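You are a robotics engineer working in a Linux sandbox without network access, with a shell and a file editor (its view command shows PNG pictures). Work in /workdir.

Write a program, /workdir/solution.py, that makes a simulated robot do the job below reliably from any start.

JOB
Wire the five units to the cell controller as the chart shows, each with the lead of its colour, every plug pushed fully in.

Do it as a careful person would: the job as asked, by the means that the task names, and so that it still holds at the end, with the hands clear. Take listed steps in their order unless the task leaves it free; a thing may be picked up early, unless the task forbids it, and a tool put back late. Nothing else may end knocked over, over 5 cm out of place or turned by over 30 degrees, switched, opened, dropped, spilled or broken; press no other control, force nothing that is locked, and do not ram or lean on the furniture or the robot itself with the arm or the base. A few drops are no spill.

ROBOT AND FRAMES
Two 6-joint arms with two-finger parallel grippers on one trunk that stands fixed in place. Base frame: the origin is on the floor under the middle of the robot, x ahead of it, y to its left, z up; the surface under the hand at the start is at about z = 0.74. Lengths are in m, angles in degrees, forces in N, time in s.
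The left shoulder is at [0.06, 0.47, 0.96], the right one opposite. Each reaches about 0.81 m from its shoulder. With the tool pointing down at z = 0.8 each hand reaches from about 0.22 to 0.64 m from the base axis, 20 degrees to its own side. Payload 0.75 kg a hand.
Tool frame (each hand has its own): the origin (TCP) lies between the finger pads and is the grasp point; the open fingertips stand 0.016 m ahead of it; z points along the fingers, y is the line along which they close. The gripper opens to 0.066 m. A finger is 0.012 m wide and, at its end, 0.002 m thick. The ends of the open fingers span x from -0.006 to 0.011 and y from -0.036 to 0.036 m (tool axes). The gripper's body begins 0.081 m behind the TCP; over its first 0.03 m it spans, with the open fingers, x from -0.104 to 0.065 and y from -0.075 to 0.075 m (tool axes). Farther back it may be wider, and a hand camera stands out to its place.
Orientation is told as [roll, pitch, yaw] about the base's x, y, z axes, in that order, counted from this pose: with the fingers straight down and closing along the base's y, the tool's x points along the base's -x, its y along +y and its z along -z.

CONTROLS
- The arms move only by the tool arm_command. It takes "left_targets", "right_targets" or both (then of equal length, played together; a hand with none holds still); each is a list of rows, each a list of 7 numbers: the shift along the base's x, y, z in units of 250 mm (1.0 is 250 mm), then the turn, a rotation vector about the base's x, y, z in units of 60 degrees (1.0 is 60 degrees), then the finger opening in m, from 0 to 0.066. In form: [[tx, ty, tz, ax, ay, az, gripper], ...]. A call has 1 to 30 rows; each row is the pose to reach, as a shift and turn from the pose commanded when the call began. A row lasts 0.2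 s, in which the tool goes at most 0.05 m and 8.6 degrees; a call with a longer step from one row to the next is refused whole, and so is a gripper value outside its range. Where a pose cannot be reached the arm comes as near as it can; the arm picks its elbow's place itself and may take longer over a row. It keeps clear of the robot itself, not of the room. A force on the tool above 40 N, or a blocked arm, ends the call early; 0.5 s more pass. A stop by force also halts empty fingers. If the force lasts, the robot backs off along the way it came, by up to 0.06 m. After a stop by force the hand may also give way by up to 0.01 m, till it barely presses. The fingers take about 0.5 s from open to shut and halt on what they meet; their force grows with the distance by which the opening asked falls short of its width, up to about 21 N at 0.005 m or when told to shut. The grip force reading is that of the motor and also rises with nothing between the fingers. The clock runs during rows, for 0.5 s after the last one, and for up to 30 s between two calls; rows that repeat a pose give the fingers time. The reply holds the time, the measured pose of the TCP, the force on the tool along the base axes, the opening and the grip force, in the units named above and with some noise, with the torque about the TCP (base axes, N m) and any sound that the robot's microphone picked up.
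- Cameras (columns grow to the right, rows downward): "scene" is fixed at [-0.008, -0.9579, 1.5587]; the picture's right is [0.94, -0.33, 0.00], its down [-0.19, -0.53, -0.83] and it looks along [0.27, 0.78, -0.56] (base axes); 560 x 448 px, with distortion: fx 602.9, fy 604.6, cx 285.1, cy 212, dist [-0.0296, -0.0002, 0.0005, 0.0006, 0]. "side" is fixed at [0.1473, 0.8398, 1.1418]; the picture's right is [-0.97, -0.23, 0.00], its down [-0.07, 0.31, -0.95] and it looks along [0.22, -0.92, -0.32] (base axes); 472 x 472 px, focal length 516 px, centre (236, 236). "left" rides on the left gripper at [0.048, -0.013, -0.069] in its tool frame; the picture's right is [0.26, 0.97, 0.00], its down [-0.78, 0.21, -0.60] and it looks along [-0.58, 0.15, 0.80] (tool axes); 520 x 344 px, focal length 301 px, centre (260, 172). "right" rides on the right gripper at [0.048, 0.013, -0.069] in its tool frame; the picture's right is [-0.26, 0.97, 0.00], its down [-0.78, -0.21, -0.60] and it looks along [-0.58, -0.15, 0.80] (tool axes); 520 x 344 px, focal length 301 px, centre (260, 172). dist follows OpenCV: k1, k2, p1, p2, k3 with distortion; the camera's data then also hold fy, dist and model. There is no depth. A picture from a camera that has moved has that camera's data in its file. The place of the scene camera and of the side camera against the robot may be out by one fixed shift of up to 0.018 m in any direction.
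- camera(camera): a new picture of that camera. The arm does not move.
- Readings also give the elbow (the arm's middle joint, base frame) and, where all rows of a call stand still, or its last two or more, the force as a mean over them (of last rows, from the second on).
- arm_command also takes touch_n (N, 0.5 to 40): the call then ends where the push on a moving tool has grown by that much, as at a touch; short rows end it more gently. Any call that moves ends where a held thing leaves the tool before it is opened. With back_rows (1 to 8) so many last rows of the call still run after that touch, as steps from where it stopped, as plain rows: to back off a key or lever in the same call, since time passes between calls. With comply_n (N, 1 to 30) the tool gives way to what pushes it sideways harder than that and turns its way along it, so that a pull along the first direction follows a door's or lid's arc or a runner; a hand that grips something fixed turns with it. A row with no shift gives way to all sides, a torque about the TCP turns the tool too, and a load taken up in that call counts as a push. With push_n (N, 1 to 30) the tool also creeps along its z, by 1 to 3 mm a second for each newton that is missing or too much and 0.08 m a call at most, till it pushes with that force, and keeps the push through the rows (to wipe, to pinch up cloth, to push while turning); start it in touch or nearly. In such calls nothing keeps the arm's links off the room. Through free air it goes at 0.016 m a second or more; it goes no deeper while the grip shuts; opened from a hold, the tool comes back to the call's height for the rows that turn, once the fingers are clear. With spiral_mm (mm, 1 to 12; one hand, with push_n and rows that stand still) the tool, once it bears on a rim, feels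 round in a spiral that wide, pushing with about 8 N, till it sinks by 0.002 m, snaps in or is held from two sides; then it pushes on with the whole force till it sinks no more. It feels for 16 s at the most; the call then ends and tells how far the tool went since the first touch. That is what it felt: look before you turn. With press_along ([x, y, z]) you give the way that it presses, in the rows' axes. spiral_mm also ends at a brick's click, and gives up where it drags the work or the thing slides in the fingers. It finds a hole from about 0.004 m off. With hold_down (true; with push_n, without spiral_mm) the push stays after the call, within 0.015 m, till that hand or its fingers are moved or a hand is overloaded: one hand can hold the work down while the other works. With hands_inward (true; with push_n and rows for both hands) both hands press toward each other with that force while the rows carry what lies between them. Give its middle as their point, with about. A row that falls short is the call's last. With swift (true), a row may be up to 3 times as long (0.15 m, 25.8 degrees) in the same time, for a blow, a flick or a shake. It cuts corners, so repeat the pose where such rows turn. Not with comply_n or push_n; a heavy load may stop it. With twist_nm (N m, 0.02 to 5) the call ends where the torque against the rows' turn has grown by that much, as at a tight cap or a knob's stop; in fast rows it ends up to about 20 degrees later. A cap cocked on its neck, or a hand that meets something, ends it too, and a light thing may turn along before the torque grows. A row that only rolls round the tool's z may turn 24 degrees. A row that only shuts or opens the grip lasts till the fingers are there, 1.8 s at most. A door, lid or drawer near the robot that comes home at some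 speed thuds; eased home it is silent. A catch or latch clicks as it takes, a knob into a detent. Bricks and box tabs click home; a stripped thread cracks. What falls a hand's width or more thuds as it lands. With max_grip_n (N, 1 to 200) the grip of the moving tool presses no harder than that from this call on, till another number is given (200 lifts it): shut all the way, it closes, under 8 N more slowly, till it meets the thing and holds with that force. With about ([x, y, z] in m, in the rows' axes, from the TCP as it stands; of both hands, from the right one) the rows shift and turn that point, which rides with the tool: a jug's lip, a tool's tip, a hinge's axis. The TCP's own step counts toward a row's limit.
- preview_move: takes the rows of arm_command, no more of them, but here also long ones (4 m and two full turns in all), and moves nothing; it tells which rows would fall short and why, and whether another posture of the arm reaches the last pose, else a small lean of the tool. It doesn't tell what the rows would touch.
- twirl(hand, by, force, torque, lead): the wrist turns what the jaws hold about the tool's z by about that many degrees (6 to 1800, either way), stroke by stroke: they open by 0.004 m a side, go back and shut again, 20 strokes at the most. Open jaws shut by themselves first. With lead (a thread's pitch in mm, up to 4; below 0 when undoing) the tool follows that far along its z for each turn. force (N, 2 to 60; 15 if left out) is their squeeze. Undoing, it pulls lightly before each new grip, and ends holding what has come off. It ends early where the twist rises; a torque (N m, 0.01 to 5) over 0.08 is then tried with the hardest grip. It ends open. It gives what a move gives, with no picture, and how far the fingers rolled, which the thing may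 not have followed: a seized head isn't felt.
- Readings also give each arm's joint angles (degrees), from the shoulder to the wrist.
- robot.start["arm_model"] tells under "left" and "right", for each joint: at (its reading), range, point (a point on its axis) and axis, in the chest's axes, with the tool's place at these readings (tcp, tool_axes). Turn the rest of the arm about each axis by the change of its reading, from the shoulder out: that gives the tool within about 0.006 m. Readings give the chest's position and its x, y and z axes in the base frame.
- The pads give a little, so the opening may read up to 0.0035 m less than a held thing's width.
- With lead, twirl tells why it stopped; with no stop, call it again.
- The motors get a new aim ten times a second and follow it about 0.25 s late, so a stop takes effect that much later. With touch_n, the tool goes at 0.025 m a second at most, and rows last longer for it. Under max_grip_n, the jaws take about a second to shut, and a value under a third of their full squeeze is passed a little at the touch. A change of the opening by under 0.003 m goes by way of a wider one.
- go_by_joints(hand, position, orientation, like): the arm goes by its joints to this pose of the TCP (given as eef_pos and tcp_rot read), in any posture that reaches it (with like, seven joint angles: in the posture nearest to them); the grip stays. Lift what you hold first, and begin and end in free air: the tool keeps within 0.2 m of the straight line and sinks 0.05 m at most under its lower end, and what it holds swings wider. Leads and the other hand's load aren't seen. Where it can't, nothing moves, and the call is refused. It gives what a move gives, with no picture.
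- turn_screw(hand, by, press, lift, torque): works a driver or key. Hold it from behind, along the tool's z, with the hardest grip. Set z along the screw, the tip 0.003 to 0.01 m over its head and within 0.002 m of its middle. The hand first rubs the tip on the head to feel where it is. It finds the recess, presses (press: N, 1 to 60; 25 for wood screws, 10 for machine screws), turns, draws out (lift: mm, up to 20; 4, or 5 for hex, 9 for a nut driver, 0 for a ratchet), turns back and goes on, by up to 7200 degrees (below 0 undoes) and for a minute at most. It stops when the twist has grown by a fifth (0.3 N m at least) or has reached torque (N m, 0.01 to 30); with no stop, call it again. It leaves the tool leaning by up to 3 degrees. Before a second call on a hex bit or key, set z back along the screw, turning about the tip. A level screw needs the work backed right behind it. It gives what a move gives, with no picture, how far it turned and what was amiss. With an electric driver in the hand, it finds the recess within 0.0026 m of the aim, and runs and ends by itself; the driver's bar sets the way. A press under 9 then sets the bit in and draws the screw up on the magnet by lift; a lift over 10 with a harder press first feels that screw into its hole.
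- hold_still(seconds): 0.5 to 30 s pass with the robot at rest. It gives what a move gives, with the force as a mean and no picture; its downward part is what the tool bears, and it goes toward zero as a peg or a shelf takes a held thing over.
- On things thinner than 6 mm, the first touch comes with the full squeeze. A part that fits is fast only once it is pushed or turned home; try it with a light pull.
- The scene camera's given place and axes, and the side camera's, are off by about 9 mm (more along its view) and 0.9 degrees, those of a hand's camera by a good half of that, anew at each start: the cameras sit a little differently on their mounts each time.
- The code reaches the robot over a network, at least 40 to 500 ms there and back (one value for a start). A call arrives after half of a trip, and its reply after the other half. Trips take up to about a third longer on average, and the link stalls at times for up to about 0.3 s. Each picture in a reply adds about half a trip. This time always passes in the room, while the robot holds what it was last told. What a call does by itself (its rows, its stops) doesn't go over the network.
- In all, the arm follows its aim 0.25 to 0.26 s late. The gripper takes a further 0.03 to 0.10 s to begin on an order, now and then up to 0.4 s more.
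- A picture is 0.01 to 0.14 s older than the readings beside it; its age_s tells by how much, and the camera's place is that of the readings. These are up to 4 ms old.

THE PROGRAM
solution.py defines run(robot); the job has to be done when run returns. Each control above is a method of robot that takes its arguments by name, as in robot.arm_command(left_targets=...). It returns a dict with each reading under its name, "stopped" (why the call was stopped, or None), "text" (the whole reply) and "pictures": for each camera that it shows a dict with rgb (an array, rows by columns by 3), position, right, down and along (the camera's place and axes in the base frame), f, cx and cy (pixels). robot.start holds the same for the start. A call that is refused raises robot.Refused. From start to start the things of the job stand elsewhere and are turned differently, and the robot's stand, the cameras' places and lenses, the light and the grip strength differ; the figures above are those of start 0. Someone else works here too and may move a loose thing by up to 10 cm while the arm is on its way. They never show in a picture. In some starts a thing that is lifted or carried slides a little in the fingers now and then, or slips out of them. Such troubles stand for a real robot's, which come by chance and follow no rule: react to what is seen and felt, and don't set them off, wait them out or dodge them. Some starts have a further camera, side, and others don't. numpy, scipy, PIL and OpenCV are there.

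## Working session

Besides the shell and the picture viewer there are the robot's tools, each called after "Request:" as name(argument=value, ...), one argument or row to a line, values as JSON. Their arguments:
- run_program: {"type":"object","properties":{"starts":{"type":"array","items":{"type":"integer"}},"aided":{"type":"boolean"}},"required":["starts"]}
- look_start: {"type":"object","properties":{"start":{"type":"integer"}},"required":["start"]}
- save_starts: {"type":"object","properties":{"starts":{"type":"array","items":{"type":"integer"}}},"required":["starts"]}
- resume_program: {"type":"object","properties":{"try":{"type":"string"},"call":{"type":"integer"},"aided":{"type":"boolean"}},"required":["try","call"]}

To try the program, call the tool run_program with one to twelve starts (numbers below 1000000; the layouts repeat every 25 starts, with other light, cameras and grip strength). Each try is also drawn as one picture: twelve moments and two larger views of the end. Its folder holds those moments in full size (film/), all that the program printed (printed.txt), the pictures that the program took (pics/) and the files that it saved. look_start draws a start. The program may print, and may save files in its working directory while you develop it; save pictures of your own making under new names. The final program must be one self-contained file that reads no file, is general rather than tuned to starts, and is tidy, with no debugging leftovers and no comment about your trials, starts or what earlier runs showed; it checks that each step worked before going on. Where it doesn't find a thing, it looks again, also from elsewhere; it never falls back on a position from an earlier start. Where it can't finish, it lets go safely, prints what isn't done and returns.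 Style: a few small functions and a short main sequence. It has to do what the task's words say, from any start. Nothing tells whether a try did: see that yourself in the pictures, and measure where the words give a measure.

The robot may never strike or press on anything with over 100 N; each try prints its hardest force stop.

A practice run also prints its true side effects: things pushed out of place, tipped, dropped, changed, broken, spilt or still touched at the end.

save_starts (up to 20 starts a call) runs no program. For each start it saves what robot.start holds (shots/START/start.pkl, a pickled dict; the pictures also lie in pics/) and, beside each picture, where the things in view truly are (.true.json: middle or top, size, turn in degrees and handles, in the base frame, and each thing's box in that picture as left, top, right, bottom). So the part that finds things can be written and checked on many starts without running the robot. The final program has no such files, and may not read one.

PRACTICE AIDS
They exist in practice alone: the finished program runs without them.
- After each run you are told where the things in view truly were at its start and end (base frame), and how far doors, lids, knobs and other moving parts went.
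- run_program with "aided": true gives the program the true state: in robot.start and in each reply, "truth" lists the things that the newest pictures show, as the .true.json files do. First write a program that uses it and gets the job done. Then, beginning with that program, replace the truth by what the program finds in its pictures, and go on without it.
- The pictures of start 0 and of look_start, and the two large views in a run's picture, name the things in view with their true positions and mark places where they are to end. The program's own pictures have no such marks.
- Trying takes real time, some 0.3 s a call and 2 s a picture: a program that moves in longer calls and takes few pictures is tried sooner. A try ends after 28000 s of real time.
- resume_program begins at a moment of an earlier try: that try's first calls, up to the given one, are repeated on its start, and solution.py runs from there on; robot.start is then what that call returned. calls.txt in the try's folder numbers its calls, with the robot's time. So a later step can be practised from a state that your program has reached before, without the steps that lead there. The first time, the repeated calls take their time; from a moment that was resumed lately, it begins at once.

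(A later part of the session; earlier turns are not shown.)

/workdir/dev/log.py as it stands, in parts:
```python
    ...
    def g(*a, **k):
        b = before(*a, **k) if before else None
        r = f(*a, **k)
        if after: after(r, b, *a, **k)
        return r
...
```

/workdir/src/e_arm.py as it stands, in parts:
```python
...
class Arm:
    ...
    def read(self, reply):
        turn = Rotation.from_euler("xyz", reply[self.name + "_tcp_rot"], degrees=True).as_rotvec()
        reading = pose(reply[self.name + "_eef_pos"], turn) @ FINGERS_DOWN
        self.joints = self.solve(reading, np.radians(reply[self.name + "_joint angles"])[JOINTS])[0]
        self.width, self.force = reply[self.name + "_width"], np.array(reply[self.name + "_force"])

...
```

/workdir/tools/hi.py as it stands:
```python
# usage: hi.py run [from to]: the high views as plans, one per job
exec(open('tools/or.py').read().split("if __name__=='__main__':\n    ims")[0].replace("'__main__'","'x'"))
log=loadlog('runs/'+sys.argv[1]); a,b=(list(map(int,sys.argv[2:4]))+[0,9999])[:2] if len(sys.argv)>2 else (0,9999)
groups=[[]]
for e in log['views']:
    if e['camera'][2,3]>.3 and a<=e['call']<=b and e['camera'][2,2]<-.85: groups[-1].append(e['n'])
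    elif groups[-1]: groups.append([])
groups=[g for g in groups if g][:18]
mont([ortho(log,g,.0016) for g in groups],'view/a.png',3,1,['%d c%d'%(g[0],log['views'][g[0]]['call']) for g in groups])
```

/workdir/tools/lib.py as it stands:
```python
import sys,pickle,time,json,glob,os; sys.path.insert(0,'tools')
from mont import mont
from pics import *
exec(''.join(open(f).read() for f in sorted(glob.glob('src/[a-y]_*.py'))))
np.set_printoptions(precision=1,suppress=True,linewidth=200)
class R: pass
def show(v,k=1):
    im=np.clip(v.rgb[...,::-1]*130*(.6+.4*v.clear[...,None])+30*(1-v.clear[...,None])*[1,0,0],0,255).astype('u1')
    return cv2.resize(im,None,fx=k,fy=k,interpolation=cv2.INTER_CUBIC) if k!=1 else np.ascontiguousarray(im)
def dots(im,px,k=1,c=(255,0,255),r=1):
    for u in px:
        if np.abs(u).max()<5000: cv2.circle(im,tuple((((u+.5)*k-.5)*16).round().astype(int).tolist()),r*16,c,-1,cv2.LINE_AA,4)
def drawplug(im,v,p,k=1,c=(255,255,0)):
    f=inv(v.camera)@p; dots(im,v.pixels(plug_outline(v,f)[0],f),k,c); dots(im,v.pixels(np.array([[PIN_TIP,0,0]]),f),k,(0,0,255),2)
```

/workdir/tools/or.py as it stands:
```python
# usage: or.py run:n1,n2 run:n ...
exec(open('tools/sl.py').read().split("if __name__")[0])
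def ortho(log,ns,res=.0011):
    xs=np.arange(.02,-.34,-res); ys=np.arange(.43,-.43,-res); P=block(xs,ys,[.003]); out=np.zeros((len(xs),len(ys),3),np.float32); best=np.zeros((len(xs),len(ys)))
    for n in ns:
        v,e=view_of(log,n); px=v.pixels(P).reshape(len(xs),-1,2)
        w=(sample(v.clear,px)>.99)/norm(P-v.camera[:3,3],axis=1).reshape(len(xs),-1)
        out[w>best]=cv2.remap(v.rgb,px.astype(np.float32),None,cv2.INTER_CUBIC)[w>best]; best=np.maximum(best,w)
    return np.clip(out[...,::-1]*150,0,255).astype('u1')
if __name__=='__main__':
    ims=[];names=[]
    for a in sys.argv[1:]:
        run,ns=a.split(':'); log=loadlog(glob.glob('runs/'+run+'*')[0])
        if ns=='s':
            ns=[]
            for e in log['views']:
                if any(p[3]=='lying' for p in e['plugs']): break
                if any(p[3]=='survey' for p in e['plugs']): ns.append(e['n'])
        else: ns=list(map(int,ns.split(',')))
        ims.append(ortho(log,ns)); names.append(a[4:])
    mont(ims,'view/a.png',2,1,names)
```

Request:
run_program(
  starts=[102,108,117,112,118,121,122,123],
  aided=true,
)

```text
start 102: the program ran to its end; ended at 866 s after 555 calls; force stops 2, the hardest at 40 N; side effects: none; picture: runs/017_start102/film.png
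truly, at the start (base frame, m): blue lead middle [0.273, 0.205, 0.743]; blue plug middle [0.378, 0.292, 0.747], turned -64.0 degrees; blue plug middle [0.407, 0.227, 0.747], turned -66.0 degrees; red lead middle [0.298, 0.117, 0.744]; red plug middle [0.446, 0.175, 0.747], turned -79.0 degrees; red plug middle [0.406, 0.101, 0.747], turned -69.0 degrees; black lead middle [0.35, 0.016, 0.743]; black plug middle [0.484, 0.029, 0.747], turned -91.0 degrees; black plug middle [0.477, -0.038, 0.747], turned -104.0 degrees; yellow lead middle [0.321, -0.187, 0.743]; yellow plug middle [0.456, -0.167, 0.747], turned -97.0 degrees; yellow plug middle [0.448, -0.236, 0.747], turned -97.0 degrees; green lead middle [0.302, -0.386, 0.743]; green plug middle [0.422, -0.32, 0.747], turned -76.0 degrees; green plug middle [0.438, -0.388, 0.747], turned -76.0 degrees
truly, at the end (base frame, m): blue lead middle [0.49, -0.024, 0.784]; blue plug middle [0.53, 0.055, 0.781], turned 90.0 degrees; blue plug middle [0.529, -0.217, 0.782], turned 89.0 degrees; red lead middle [0.486, 0.117, 0.781]; red plug middle [0.529, 0.296, 0.782], turned 101.0 degrees; red plug middle [0.53, 0.104, 0.782], turned -86.0 degrees; black lead middle [0.48, -0.159, 0.776]; black plug middle [0.53, -0.045, 0.781], turned -90.0 degrees; black plug middle [0.531, -0.369, 0.782], turned -92.0 degrees; yellow lead middle [0.441, 0.108, 0.776]; yellow plug middle [0.531, 0.195, 0.782], turned -90.0 degrees; yellow plug middle [0.53, 0.005, 0.781], turned -89.0 degrees; green lead middle [0.402, -0.215, 0.755]; green plug middle [0.53, -0.145, 0.781], turned -89.0 degrees; green plug middle [0.53, -0.295, 0.781], turned -89.0 degrees
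[135] STOP stopped in row 2 (left hand): the force on the tool passed its limit at 40 N (the readings are from after the stop); the commanded pose is now the measured one
[204] Trying again: the yellow plug could not be gripped
[533] CHECKED 0 [] {'24 V': 9.8, 'OUT 1': 8.5, 'IN 2': 10.0, 'STOP': 10.0, 'OUT 3': 8.9, 'LAMP': 9.7, 'HORN': 10.0, 'IN 1': 9.9, 'DOOR': 9.7, 'SUPPLY': 10.0}
[542] STOP stopped in row 2 (left hand): the force on the tool passed its limit at 40 N (the readings are from after the stop); the commanded pose is now the measured one
[554] CHECKED 0 [] {'24 V': 9.4, 'OUT 1': 9.2, 'IN 2': 9.0, 'STOP': 9.5, 'OUT 3': 8.9, 'LAMP': 9.9, 'HORN': 10.0, 'IN 1': 9.3, 'DOOR': 9.8, 'SUPPLY': 9.1}
sim s 866 calls 555 real s 1860 cpu 191

start 108: the program ran to its end; ended at 913 s after 520 calls; force stops 0; side effects: none; picture: runs/017_start108/film.png
truly, at the start (base frame, m): blue lead middle [0.312, 0.369, 0.743]; blue plug middle [0.447, 0.351, 0.747], turned -113.0 degrees; blue plug middle [0.42, 0.286, 0.747], turned -113.0 degrees; red lead middle [0.298, 0.202, 0.743]; red plug middle [0.431, 0.232, 0.747], turned -92.0 degrees; red plug middle [0.429, 0.162, 0.747], turned -92.0 degrees; black lead middle [0.374, 0.095, 0.743]; black plug middle [0.517, 0.108, 0.747], turned -120.0 degrees; black plug middle [0.482, 0.047, 0.747], turned -120.0 degrees; yellow lead middle [0.376, -0.086, 0.743]; yellow plug middle [0.489, -0.009, 0.747], turned -70.0 degrees; yellow plug middle [0.513, -0.075, 0.747], turned -71.0 degrees; green lead middle [0.361, -0.205, 0.743]; green plug middle [0.496, -0.184, 0.747], turned -96.0 degrees; green plug middle [0.488, -0.254, 0.747], turned -96.0 degrees
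truly, at the end (base frame, m): blue lead middle [0.415, -0.03, 0.758]; blue plug middle [0.531, 0.105, 0.782], turned -90.0 degrees; blue plug middle [0.53, -0.17, 0.781], turned -90.0 degrees; red lead middle [0.406, 0.246, 0.755]; red plug middle [0.53, 0.35, 0.781], turned -90.0 degrees; red plug middle [0.53, 0.155, 0.781], turned -90.0 degrees; black lead middle [0.43, -0.145, 0.756]; black plug middle [0.53, 0.005, 0.781], turned -89.0 degrees; black plug middle [0.531, -0.32, 0.782], turned -91.0 degrees; yellow lead middle [0.469, 0.096, 0.772]; yellow plug middle [0.53, 0.245, 0.781], turned 91.0 degrees; yellow plug middle [0.53, 0.056, 0.781], turned -91.0 degrees; green lead middle [0.43, -0.122, 0.758]; green plug middle [0.53, -0.094, 0.782], turned -92.0 degrees; green plug middle [0.53, -0.245, 0.781], turned -90.0 degrees
[519] CHECKED 0 [] {'LAMP': 9.9, 'OUT 3': 9.7, 'OUT 1': 9.7, 'HORN': 10.0, '24 V': 10.0, 'IN 2': 9.6, 'IN 1': 10.0, 'DOOR': 9.7, 'SUPPLY': 9.6, 'STOP': 9.0}
sim s 913 calls 520 real s 1714 cpu 171

start 117: the program ran to its end; ended at 718 s after 452 calls; force stops 0; side effects: none; picture: runs/017_start117/film.png
truly, at the start (base frame, m): blue lead middle [0.358, 0.41, 0.743]; blue plug middle [0.484, 0.459, 0.747], turned -82.0 degrees; blue plug middle [0.493, 0.389, 0.747], turned -85.0 degrees; red lead middle [0.353, 0.329, 0.743]; red plug middle [0.487, 0.296, 0.747], turned -118.0 degrees; red plug middle [0.452, 0.236, 0.747], turned -119.0 degrees; black lead middle [0.377, 0.047, 0.743]; black plug middle [0.499, 0.11, 0.747], turned -78.0 degrees; black plug middle [0.513, 0.041, 0.747], turned -78.0 degrees; yellow lead middle [0.32, 0.014, 0.743]; yellow plug middle [0.455, -0.006, 0.747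], turned -107.0 degrees; yellow plug middle [0.427, -0.069, 0.747], turned -115.0 degrees; green lead middle [0.345, -0.112, 0.743]; green plug middle [0.472, -0.16, 0.747], turned -125.0 degrees; green plug middle [0.431, -0.217, 0.747], turned -126.0 degrees; wiring chart middle [0.749, -0.012, 0.873], turned -98.0 degrees
truly, at the end (base frame, m): blue lead middle [0.45, 0.067, 0.767]; blue plug middle [0.53, 0.155, 0.781], turned -91.0 degrees; blue plug middle [0.53, -0.12, 0.781], turned -149.0 degrees; red lead middle [0.445, 0.258, 0.763]; red plug middle [0.531, 0.399, 0.782], turned 81.0 degrees; red plug middle [0.531, 0.205, 0.782], turned -90.0 degrees; black lead middle [0.435, -0.119, 0.759]; black plug middle [0.531, 0.055, 0.782], turned -91.0 degrees; black plug middle [0.531, -0.27, 0.782], turned -90.0 degrees; yellow lead middle [0.413, 0.174, 0.755]; yellow plug middle [0.531, 0.295, 0.782], turned -90.0 degrees; yellow plug middle [0.531, 0.105, 0.782], turned -90.0 degrees; green lead middle [0.404, -0.129, 0.753]; green plug middle [0.53, -0.045, 0.781], turned -89.0 degrees; green plug middle [0.53, -0.195, 0.781], turned -89.0 degrees
[451] CHECKED 0 [] {'24 V': 10.0, 'OUT 1': 9.4, 'IN 2': 10.0, 'STOP': 9.4, 'LAMP': 9.9, 'OUT 3': 8.8, 'HORN': 10.0, 'SUPPLY': 10.0, 'IN 1': 9.8, 'DOOR': 9.5}
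sim s 718 calls 452 real s 1349 cpu 164

start 112: the program ran to its end; ended at 918 s after 500 calls; force stops 2, the hardest at 40 N; side effects: none; picture: runs/017_start112/film.png
truly, at the start (base frame, m): blue lead middle [0.338, 0.42, 0.743]; blue plug middle [0.474, 0.421, 0.747], turned -105.0 degrees; blue plug middle [0.456, 0.353, 0.747], turned -105.0 degrees; red lead middle [0.304, 0.102, 0.743]; red plug middle [0.418, 0.177, 0.747], turned -72.0 degrees; red plug middle [0.44, 0.11, 0.747], turned -72.0 degrees; black lead middle [0.326, -0.015, 0.743]; black plug middle [0.447, 0.048, 0.747], turned -77.0 degrees; black plug middle [0.461, -0.019, 0.747], turned -81.0 degrees; yellow lead middle [0.306, -0.106, 0.743]; yellow plug middle [0.441, -0.118, 0.747], turned -107.0 degrees; yellow plug middle [0.418, -0.183, 0.747], turned -110.0 degrees; green lead middle [0.294, -0.26, 0.743]; green plug middle [0.428, -0.287, 0.747], turned -116.0 degrees; green plug middle [0.396, -0.35, 0.747], turned -116.0 degrees
truly, at the end (base frame, m): blue lead middle [0.365, -0.027, 0.757]; blue plug middle [0.48, 0.105, 0.781], turned -90.0 degrees; blue plug middle [0.48, -0.17, 0.781], turned -90.0 degrees; red lead middle [0.356, 0.257, 0.754]; red plug middle [0.48, 0.35, 0.781], turned -90.0 degrees; red plug middle [0.48, 0.155, 0.781], turned -91.0 degrees; black lead middle [0.404, -0.124, 0.763]; black plug middle [0.48, 0.006, 0.781], turned -92.0 degrees; black plug middle [0.481, -0.32, 0.781], turned 104.0 degrees; yellow lead middle [0.402, 0.079, 0.764]; yellow plug middle [0.48, 0.244, 0.782], turned -88.0 degrees; yellow plug middle [0.48, 0.055, 0.781], turned -89.0 degrees; green lead middle [0.353, -0.163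, 0.754]; green plug middle [0.48, -0.095, 0.781], turned -89.0 degrees; green plug middle [0.481, -0.245, 0.781], turned -90.0 degrees
[394] STOP stopped in row 1 (left hand): the force on the tool passed its limit at 40 N (the readings are from after the stop); the commanded pose is now the measured one
[398] Trying again: the blue plug was out of reach
[405] STOP stopped in row 1 (left hand): the force on the tool passed its limit at 40 N (the readings are from after the stop); the commanded pose is now the measured one
[409] Trying again: the blue plug was out of reach
[499] CHECKED 0 [] {'SUPPLY': 9.6, '24 V': 9.9, 'OUT 1': 9.5, 'IN 2': 9.8, 'STOP': 9.4, 'OUT 3': 8.9, 'LAMP': 10.0, 'HORN': 10.0, 'IN 1': 9.8, 'DOOR': 9.7}
sim s 918 calls 500 real s 1534 cpu 157

start 118: the program ran to its end; ended at 1417 s after 739 calls; force stops 1, the hardest at 40 N; side effects: none; picture: runs/017_start118/film.png
truly, at the start (base frame, m): blue lead middle [0.331, 0.255, 0.743]; blue plug middle [0.439, 0.339, 0.747], turned -70.0 degrees; blue plug middle [0.465, 0.272, 0.747], turned -64.0 degrees; red lead middle [0.33, 0.203, 0.743]; red plug middle [0.465, 0.182, 0.747], turned -114.0 degrees; red plug middle [0.436, 0.118, 0.747], turned -114.0 degrees; black lead middle [0.335, -0.034, 0.743]; black plug middle [0.436, 0.057, 0.747], turned -63.0 degrees; black plug middle [0.468, -0.006, 0.747], turned -61.0 degrees; yellow lead middle [0.272, -0.106, 0.743]; yellow plug middle [0.39, -0.037, 0.747], turned -75.0 degrees; yellow plug middle [0.409, -0.105, 0.747], turned -75.0 degrees; green lead middle [0.311, -0.368, 0.743]; green plug middle [0.422, -0.288, 0.747], turned -69.0 degrees; green plug middle [0.447, -0.354, 0.747], turned -69.0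 degrees
truly, at the end (base frame, m): blue lead middle [0.392, 0.009, 0.764]; blue plug middle [0.481, 0.105, 0.782], turned -90.0 degrees; blue plug middle [0.481, -0.17, 0.782], turned -83.0 degrees; red lead middle [0.392, 0.186, 0.763]; red plug middle [0.48, 0.349, 0.782], turned -87.0 degrees; red plug middle [0.481, 0.155, 0.782], turned -90.0 degrees; black lead middle [0.376, -0.16, 0.757]; black plug middle [0.481, 0.005, 0.782], turned -89.0 degrees; black plug middle [0.48, -0.32, 0.781], turned -91.0 degrees; yellow lead middle [0.371, 0.131, 0.757]; yellow plug middle [0.481, 0.245, 0.782], turned -90.0 degrees; yellow plug middle [0.48, 0.055, 0.781], turned -90.0 degrees; green lead middle [0.353, -0.166, 0.753]; green plug middle [0.48, -0.095, 0.781], turned -90.0 degrees; green plug middle [0.48, -0.245, 0.781], turned -90.0 degrees
[154] Trying again: another lead was caught with the black plug
[172] Trying again: another lead was caught with the black plug
[190] Trying again: another lead was caught with the black plug
[201] Trying again: the black plug had to be moved by its lead
[453] Trying again: the blue plug lies the other way round
[458] Trying again: the blue plug lies the other way round
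[559] Trying again: the blue plug did not go into DOOR
[566] STOP stopped in row 1 (right hand): the force on the tool passed its limit at 40 N (the readings are from after the stop); the commanded pose is now the measured one
[570] Trying again: the blue plug had to be moved by its lead
[619] Trying again: another lead was caught with the black plug
[638] Trying again: another lead was caught with the black plug
[657] Trying again: another lead was caught with the black plug
[669] Trying again: the black plug had to be moved by its lead
[738] CHECKED 0 [] {'24 V': 10.0, 'IN 2': 9.3, 'STOP': 9.2, 'OUT 3': 9.1, 'LAMP': 9.6, 'HORN': 10.0, 'IN 1': 10.0, 'SUPPLY': 10.0, 'DOOR': 10.0, 'OUT 1': 9.8}
sim s 1417 calls 739 real s 2556 cpu 260

start 121: the program ran to its end; ended at 866 s after 511 calls; force stops 0; side effects: none; picture: runs/017_start121/film.png
truly, at the start (base frame, m): blue lead middle [0.344, 0.194, 0.743]; blue plug middle [0.443, 0.288, 0.747], turned -61.0 degrees; blue plug middle [0.476, 0.226, 0.747], turned -61.0 degrees; red lead middle [0.27, 0.022, 0.743]; red plug middle [0.396, 0.059, 0.747], turned -89.0 degrees; red plug middle [0.407, -0.008, 0.747], turned -93.0 degrees; black lead middle [0.366, -0.001, 0.743]; black plug middle [0.502, 0.013, 0.747], turned -99.0 degrees; black plug middle [0.49, -0.056, 0.747], turned -98.0 degrees; yellow lead middle [0.339, -0.199, 0.743]; yellow plug middle [0.459, -0.133, 0.747], turned -76.0 degrees; yellow plug middle [0.476, -0.201, 0.747], turned -76.0 degrees; green lead middle [0.264, -0.234, 0.743]; green plug middle [0.387, -0.291, 0.748], turned -128.0 degrees; green plug middle [0.344, -0.346, 0.747], turned -128.0 degrees
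truly, at the end (base frame, m): blue lead middle [0.415, -0.08, 0.756]; blue plug middle [0.53, 0.055, 0.782], turned -90.0 degrees; blue plug middle [0.53, -0.22, 0.781], turned -89.0 degrees; red lead middle [0.413, 0.17, 0.756]; red plug middle [0.531, 0.3, 0.782], turned -90.0 degrees; red plug middle [0.53, 0.105, 0.781], turned -91.0 degrees; black lead middle [0.459, -0.169, 0.769]; black plug middle [0.531, -0.044, 0.782], turned -92.0 degrees; black plug middle [0.53, -0.369, 0.781], turned -92.0 degrees; yellow lead middle [0.424, 0.121, 0.758]; yellow plug middle [0.53, 0.195, 0.782], turned -90.0 degrees; yellow plug middle [0.53, 0.005, 0.781], turned -90.0 degrees; green lead middle [0.404, -0.232, 0.753]; green plug middle [0.53, -0.145, 0.781], turned -89.0 degrees; green plug middle [0.53, -0.295, 0.781], turned -89.0 degrees
[450] CHECKED 0 [] {'24 V': 10.0, 'OUT 1': 8.5, 'IN 2': 8.8, 'STOP': 9.2, 'LAMP': 9.6, 'OUT 3': 9.3, 'HORN': 10.0, 'IN 1': 9.9, 'DOOR': 9.9, 'SUPPLY': 10.0}
[470] CHECKED 0 [] {'24 V': 10.0, 'OUT 1': 8.5, 'IN 2': 8.4, 'STOP': 8.9, 'LAMP': 9.8, 'OUT 3': 9.5, 'HORN': 10.0, 'IN 1': 9.7, 'DOOR': 10.0, 'SUPPLY': 9.8}
[490] CHECKED 0 [] {'24 V': 10.0, 'OUT 1': 8.4, 'IN 2': 9.9, 'STOP': 8.6, 'LAMP': 9.6, 'OUT 3': 9.2, 'HORN': 10.0, 'IN 1': 9.7, 'DOOR': 10.0, 'SUPPLY': 9.8}
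[510] CHECKED 0 [] {'24 V': 10.0, 'OUT 1': 8.6, 'IN 2': 9.9, 'STOP': 9.2, 'LAMP': 9.6, 'OUT 3': 9.2, 'HORN': 10.0, 'IN 1': 9.7, 'DOOR': 10.0, 'SUPPLY': 10.0}
[510] Not done: no plug is fully in at OUT 1
sim s 866 calls 511 real s 1484 cpu 169

start 122: the program ran to its end; ended at 723 s after 431 calls; force stops 0; side effects: none; picture: runs/017_start122/film.png
truly, at the start (base frame, m): blue lead middle [0.278, 0.138, 0.743]; blue plug middle [0.369, 0.239, 0.747], turned -57.0 degrees; blue plug middle [0.407, 0.18, 0.747], turned -57.0 degrees; red lead middle [0.362, 0.101, 0.743]; red plug middle [0.498, 0.093, 0.747], turned -108.0 degrees; red plug middle [0.476, 0.027, 0.747], turned -108.0 degrees; black lead middle [0.369, -0.056, 0.743]; black plug middle [0.5, -0.017, 0.747], turned -88.0 degrees; black plug middle [0.502, -0.087, 0.747], turned -88.0 degrees; yellow lead middle [0.29, -0.164, 0.743]; yellow plug middle [0.426, -0.166, 0.747], turned -106.0 degrees; yellow plug middle [0.407, -0.233, 0.747], turned -106.0 degrees; green lead middle [0.386, -0.447, 0.743]; green plug middle [0.47, -0.34, 0.747], turned -53.0 degrees; green plug middle [0.512, -0.396, 0.747], turned -53.0 degrees
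truly, at the end (base frame, m): blue lead middle [0.425, -0.104, 0.761]; blue plug middle [0.531, 0.005, 0.782], turned -91.0 degrees; blue plug middle [0.53, -0.27, 0.781], turned -89.0 degrees; red lead middle [0.445, 0.098, 0.767]; red plug middle [0.53, 0.249, 0.782], turned -88.0 degrees; red plug middle [0.531, 0.055, 0.781], turned -90.0 degrees; black lead middle [0.426, -0.257, 0.759]; black plug middle [0.531, -0.095, 0.782], turned -90.0 degrees; black plug middle [0.531, -0.42, 0.781], turned -90.0 degrees; yellow lead middle [0.427, 0.005, 0.764]; yellow plug middle [0.53, 0.145, 0.781], turned -91.0 degrees; yellow plug middle [0.53, -0.045, 0.781], turned -90.0 degrees; green lead middle [0.403, -0.264, 0.754]; green plug middle [0.53, -0.195, 0.781], turned -90.0 degrees; green plug middle [0.53, -0.345, 0.781], turned -90.0 degrees
[430] CHECKED 0 [] {'24 V': 10.0, 'OUT 1': 9.7, 'IN 2': 9.3, 'STOP': 9.0, 'OUT 3': 9.1, 'LAMP': 9.7, 'HORN': 10.0, 'SUPPLY': 10.0, 'IN 1': 10.0, 'DOOR': 9.3}
sim s 723 calls 431 real s 1238 cpu 144

start 123: the program ran to its end; ended at 641 s after 427 calls; force stops 0; side effects: none; picture: runs/017_start123/film.png
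truly, at the start (base frame, m): blue lead middle [0.314, 0.199, 0.744]; blue plug middle [0.415, 0.292, 0.747], turned -61.0 degrees; blue plug middle [0.445, 0.23, 0.747], turned -64.0 degrees; red lead middle [0.29, 0.118, 0.745]; red plug middle [0.415, 0.166, 0.748], turned -82.0 degrees; red plug middle [0.428, 0.097, 0.747], turned -86.0 degrees; black lead middle [0.361, 0.106, 0.743]; black plug middle [0.497, 0.129, 0.747], turned -96.0 degrees; black plug middle [0.486, 0.06, 0.747], turned -91.0 degrees; yellow lead middle [0.298, -0.175, 0.743]; yellow plug middle [0.428, -0.134, 0.747], turned -87.0 degrees; yellow plug middle [0.431, -0.204, 0.747], turned -87.0 degrees; green lead middle [0.36, -0.274, 0.743]; green plug middle [0.502, -0.257, 0.747], turned -117.0 degrees; green plug middle [0.47, -0.319, 0.747], turned -117.0 degrees; wiring chart middle [0.724, -0.04, 0.873], turned -92.0 degrees
truly, at the end (base frame, m): blue lead middle [0.415, -0.08, 0.757]; blue plug middle [0.53, 0.055, 0.781], turned -90.0 degrees; blue plug middle [0.53, -0.22, 0.781], turned -90.0 degrees; red lead middle [0.477, 0.121, 0.771]; red plug middle [0.53, 0.3, 0.782], turned -88.0 degrees; red plug middle [0.53, 0.105, 0.781], turned -89.0 degrees; black lead middle [0.461, -0.169, 0.765]; black plug middle [0.53, -0.044, 0.782], turned -94.0 degrees; black plug middle [0.531, -0.37, 0.781], turned -91.0 degrees; yellow lead middle [0.405, 0.096, 0.754]; yellow plug middle [0.53, 0.195, 0.781], turned -91.0 degrees; yellow plug middle [0.53, 0.005, 0.781], turned -90.0 degrees; green lead middle [0.406, -0.24, 0.753]; green plug middle [0.53, -0.145, 0.781], turned -90.0 degrees; green plug middle [0.53, -0.295, 0.781], turned -90.0 degrees
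[406] CHECKED 0 [] {'OUT 1': 9.3, '24 V': 9.7, 'IN 2': 9.8, 'STOP': 8.6, 'OUT 3': 9.3, 'LAMP': 9.8, 'HORN': 10.0, 'IN 1': 9.6, 'DOOR': 9.6, 'SUPPLY': 10.0}
[426] CHECKED 0 [] {'OUT 1': 9.4, '24 V': 9.9, 'IN 2': 9.8, 'STOP': 9.0, 'OUT 3': 9.3, 'LAMP': 9.8, 'HORN': 10.0, 'IN 1': 9.7, 'DOOR': 9.6, 'SUPPLY': 10.0}
sim s 641 calls 427 real s 1209 cpu 139
```

```bash
cd /workdir; sed -i "s/ and e\['camera'\]\[2,2\]<-.85//" tools/hi.py; python - <<'E'
import re
p='tools/hi.py'; s=open(p).read()
s=s.replace("groups=[g for g in groups if g][:18]","groups=[g for g in groups if g and g[0]>8][:18]")
open(p,'w').write(s)
E
python tools/hi.py 017_start102; grep "== job\|== draw\|Trying\|== pull" runs/017_start102/log.txt | cut -c1-150
```

```text
== job STOP 0.08499999999999999 loose red(-137 122 22) red(-98 194 9) yel(-96 -215 -5) yel(-88 -145 -4) gre(-123 -300 12) gre(-107 -368 10) blu(-166 3
== draw_out t=82 call 45 right yellow 5
== job 24 V None loose red(-98 194 8) red(-138 120 17) yel(-209 57 7) yel(-96 -215 -5) gre(-123 -300 12) gre(-107 -368 10) blu(-167 312 25) blu(-137 2
== draw_out t=124 call 68 left red 7
== job HORN -0.08499999999999999 loose red(-98 194 8) yel(-89 -210 -39) yel(-209 57 7) gre(-123 -300 12) gre(-107 -368 10) blu(-166 314 29) blu(-137 2
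== draw_out t=174 call 99 right black -5
== job OUT 1 None loose red(-98 194 8) yel(-209 57 7) yel(-89 -210 -39) gre(-123 -302 10) gre(-106 -370 10) blu(-137 246 23) blu(-166 314 29) bla(-87 
== draw_out t=209 call 121 left black -1
== job IN 2 None loose red(-98 194 8) yel(-89 -210 -39) yel(-209 57 7) gre(-123 -300 12) gre(-107 -368 10) blu(-166 314 29) blu(-137 246 23) bla(-87 -
== draw_out t=255 call 152 right yellow 1
== job SUPPLY 0.19670450074544882 loose red(-97 196 1) yel(-209 57 7) gre(-123 -300 12) gre(-107 -368 10) blu(-167 312 25) blu(-137 246 23) bla(-87 -8
== draw_out t=304 call 183 left red 11
== job STOP None loose red(-89 169 -5) yel(-205 52 10) gre(-123 -300 12) gre(-107 -368 10) blu(-167 312 26) blu(-137 246 23) bla(-87 -85 -17)
Trying again: the yellow plug could not be gripped
== job STOP None loose red(-89 169 -5) yel(-206 48 8) gre(-123 -300 12) gre(-106 -369 8) blu(-167 312 26) blu(-138 245 28) bla(-87 -85 -17)
== draw_out t=390 call 229 left yellow 12
== job OUT 3 None loose red(-89 169 -5) gre(-123 -300 12) gre(-106 -369 8) blu(-167 312 26) blu(-138 245 28) bla(-87 -85 -17)
== draw_out t=449 call 275 right green -7
== job LAMP None loose red(-89 169 -5) gre(-105 -367 -14) blu(-167 312 26) blu(-138 245 28) bla(-87 -85 -17)
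== draw_out t=488 call 303 right green -16
== job HORN None loose red(-89 169 -5) blu(-165 313 28) blu(-131 254 65) bla(-118 0 -88)
== draw_out t=555 call 354 right black -10
== job HORN None loose red(-89 169 -5) blu(-165 313 28) blu(-131 254 65) bla(-208 -108 16)
== draw_out t=590 call 375 right black -20
== job DOOR 0.015 loose red(-66 188 24) blu(-166 313 25) blu(-138 222 67)
== draw_out t=640 call 408 left blue 1
== job IN 1 None loose red(-212 110 54) blu(-186 211 76) blu(-210 -12 -24)
== draw_out t=676 call 429 left blue 4
== job DOOR None loose red(-215 113 57) blu(-204 -8 -71)
== draw_out t=720 call 459 right blue -11
== job SUPPLY None loose red(-186 58 105)
== draw_out t=786 call 508 left red 18
```

View /workdir/view/a.png

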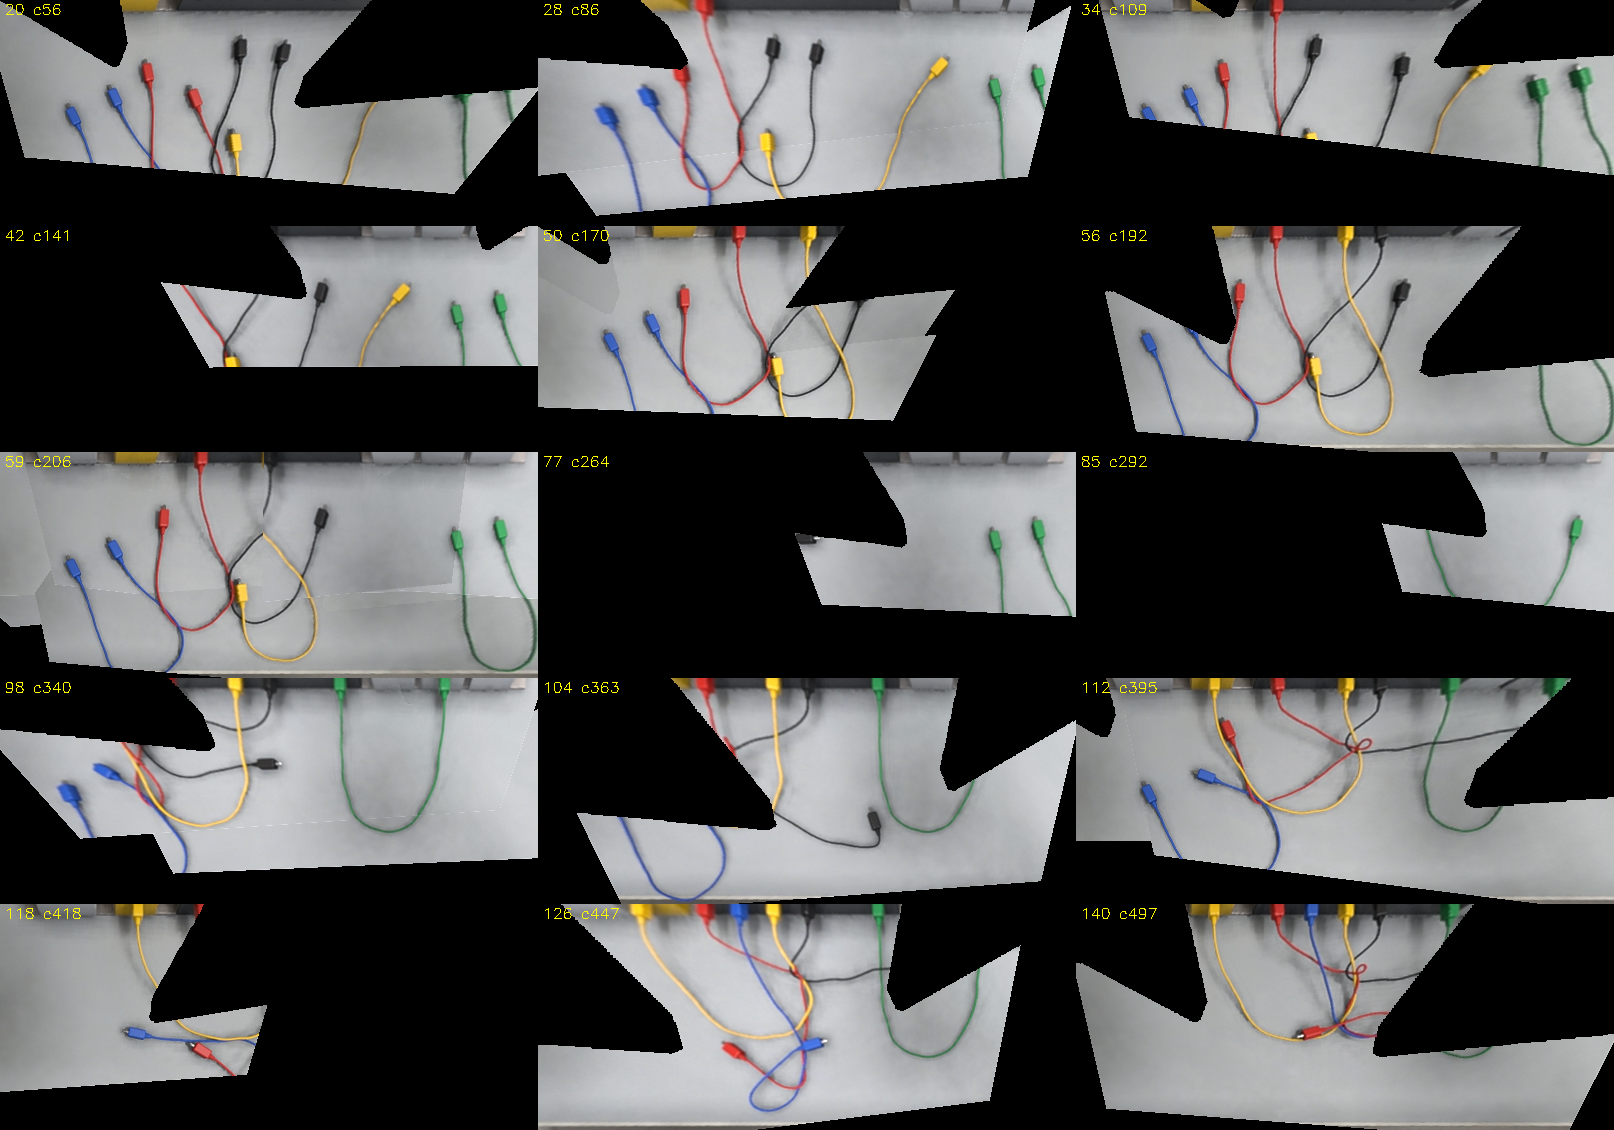

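```bash
cd /workdir; python tools/hi.py 017_start118 0 600; grep "== job\|Trying\|== pull" runs/017_start118/log.txt | cut -c1-20,21-170 | sed 's/loose//; s/gre([^)]*)//g' | cut -c1-150
```

```text
== job STOP 0.08499999999999999  red(-30 151 -23) red(-59 87 -24) yel(-104 -68 16) yel(-86 -134 16)   blu(-56 308 20) blu(-29 241 24)
== job SUPPLY 0.15174439765346073  red(-30 151 -23) red(-59 87 -24) yel(-78 -127 -27) yel(-170 43 24)   blu(-56 308 21) blu(-30 241 2
== job 24 V None  red(-59 87 -24) red(-86 165 17) yel(-77 -127 -27) yel(-152 51 5)   blu(-56 308 20) blu(-33 243 11) bla(-30 -42 25) 
== job HORN -0.041900955568319895  red(-83 168 15) yel(-78 -126 -25) yel(-152 51 5)   blu(-56 308 20) blu(-33 243 11) bla(-58 27 26) 
== job OUT 1 None  red(-83 166 12) yel(-89 -125 -14) yel(-151 50 3)   blu(-56 308 20) blu(-33 243 12) bla(-58 27 27) bla(-86 -70 9)
Trying again: another lead was caught with the black plug
== job OUT 1 None  red(-83 166 12) yel(-89 -125 -15) yel(-151 51 4)   blu(-56 308 20) blu(-33 243 12) bla(-84 -70 11) bla(-64 37 26)
Trying again: another lead was caught with the black plug
== job OUT 1 None  red(-83 166 12) yel(-88 -125 -14) yel(-151 51 5)   blu(-56 308 20) blu(-33 243 12) bla(-84 -70 12) bla(-58 23 27)
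Trying again: another lead was caught with the black plug
== job OUT 1 None  red(-83 166 12) yel(-89 -125 -15) yel(-151 51 4)   blu(-56 308 20) blu(-33 243 12) bla(-64 35 29) bla(-84 -70 13)
== pull_back t=401 call 192 ('black', [-65.0, 35.0, 29.0])
Trying again: the black plug had to be moved by its lead
== job IN 2 None  red(-83 166 12) yel(-151 52 7) yel(-88 -123 -13)   blu(-56 308 20) blu(-33 243 11) bla(-83 -70 12) bla(-141 3 18)
== job DOOR 0.24344369609830263  red(-83 166 13) yel(-151 52 7)   blu(-56 308 21) blu(-33 243 12) bla(-83 -70 12) bla(-141 3 18)
== job STOP None  red(-82 168 9) yel(-151 51 7)   blu(-55 309 20) blu(-167 208 -20) bla(-83 -70 15) bla(-142 3 18)
== job OUT 3 None  red(-82 168 9)   blu(-55 309 20) blu(-167 208 -20) bla(-83 -70 15) bla(-142 3 18)
== job LAMP None  red(-82 168 9)  blu(-55 309 20) blu(-167 208 -20) bla(-83 -70 15) bla(-142 3 18)
== job HORN None  red(-82 168 9) blu(-168 213 -22) blu(-55 309 20) bla(-83 -70 15) bla(-142 3 18)
== job DOOR 0.015  red(-82 167 7) blu(-166 209 -19) blu(-56 308 21) bla(-142 3 18)
== job IN 1 None  red(-82 167 6) blu(-56 308 21) blu(-139 71 24) bla(-142 3 18)
== job DOOR None  red(-82 168 6) blu(-140 72 21) bla(-128 5 65)
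Trying again: the blue plug lies the other way round
== job DOOR None  red(-82 168 6) bla(-128 5 65) blu(-133 77 -176)
Trying again: the blue plug lies the other way round
== job DOOR None  red(-82 168 6) bla(-128 5 65) blu(-133 74 5)
== job DOOR None  red(-82 168 18) blu(-110 -53 -52) bla(-128 5 64)
Trying again: the blue plug did not go into DOOR
== job DOOR None  red(-82 168 18) blu(-86 -192 -37) bla(-128 3 -112)
== pull_back t=1072 call 561 ('blue', [-86.0, -192.0, -38.0])
Trying again: the blue plug had to be moved by its lead
== job SUPPLY None  red(-79 157 62) blu(-153 -127 8) bla(-131 2 69)
== job OUT 1 None  blu(-154 -69 -72) bla(-132 -1 73)
Trying again: another lead was caught with the black plug
== job OUT 1 None  blu(-190 -61 -62) bla(-143 1 73)
Trying again: another lead was caught with the black plug
== job OUT 1 None  blu(-191 -60 -63) bla(-133 0 75)
Trying again: another lead was caught with the black plug
== job OUT 1 None  blu(-191 -60 -62) bla(-145 3 77)
== pull_back t=1260 call 660 ('black', [-145.0, 4.0, 77.0])
Trying again: the black plug had to be moved by its lead
== job DOOR None  blu(-206 -58 -72) bla(-161 -89 19)
== job OUT 1 None  bla(-161 -90 19)
```

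View /workdir/view/a.png

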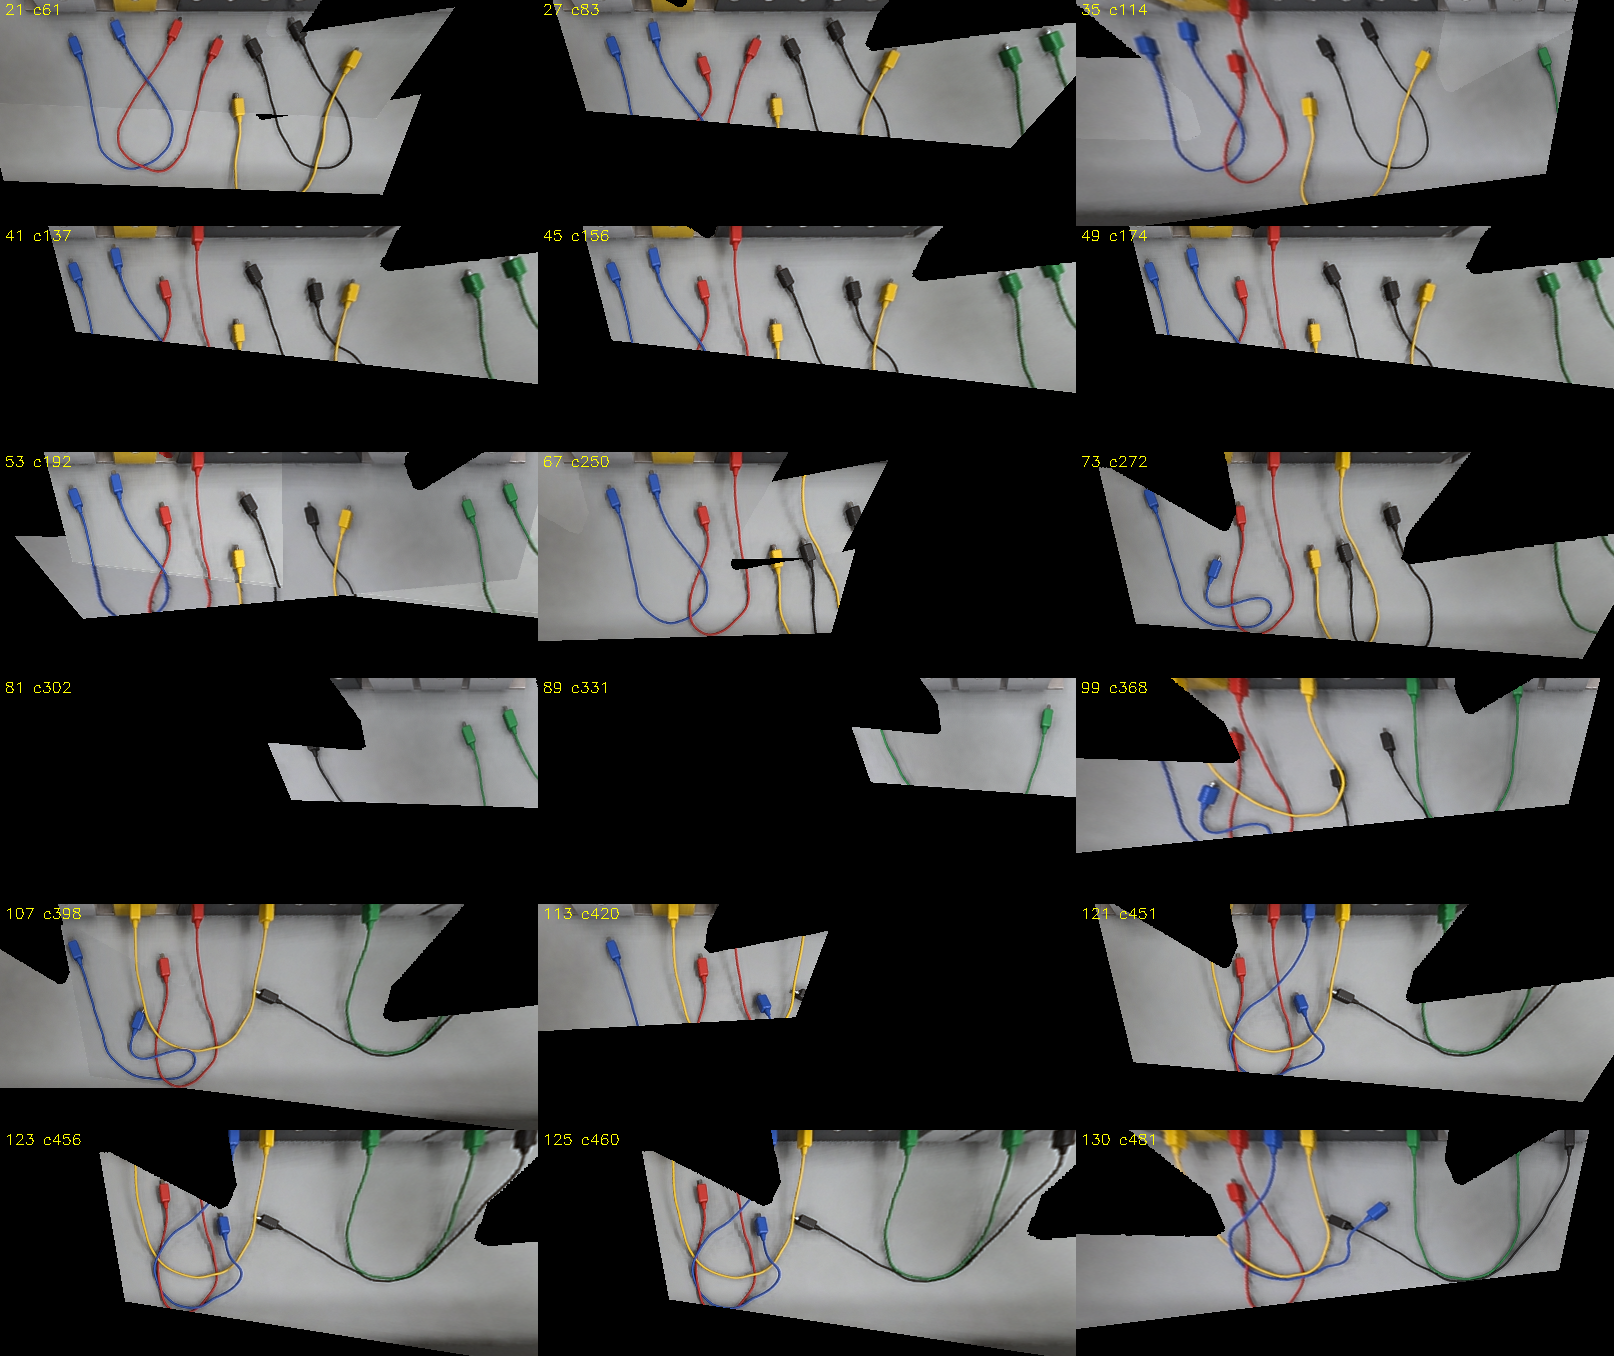

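```bash
cd /workdir; grep -B14 "another lead was caught" runs/017_start118/log.txt | grep -A1 " look" | grep -B1 held | grep -o "look [0-9]* ." | tr '\n' ' '; grep -B4 "other way" runs/017_start118/log.txt | grep "look\|lying" | cut -c1-170; python tools/sl.py 017_start118 43 44 48 122 124 126 -r
```

```text
look 44 l look 48 l look 52 l look 166 r look 170 r look 174 r  look 122 r call 453 seen 0 corr [0. 0. 0. 0. 0. 0.] w 31.9
   lying blue [-132.6   78.     7.2   -0.5    2.2    3.2] tip [-108.6   79.4    6.3] 0.82 d [  8.9   2.1  -0.3  -0.1   2.2 -18.4] [0.358, 0.107, 0.749] -87.0 85
 look 124 l call 458 seen 0 corr [0. 0. 0. 0. 0. 0.] w 32.0
   lying blue [-134.9   74.8   12.   -11.8   -1.5 -174.6] tip [-158.6   72.7   15.3] 0.72 d [ 1.4  3.1  4.5  0.7 -7.8  1.8] [0.36, 0.107, 0.751] -87.0 73
```

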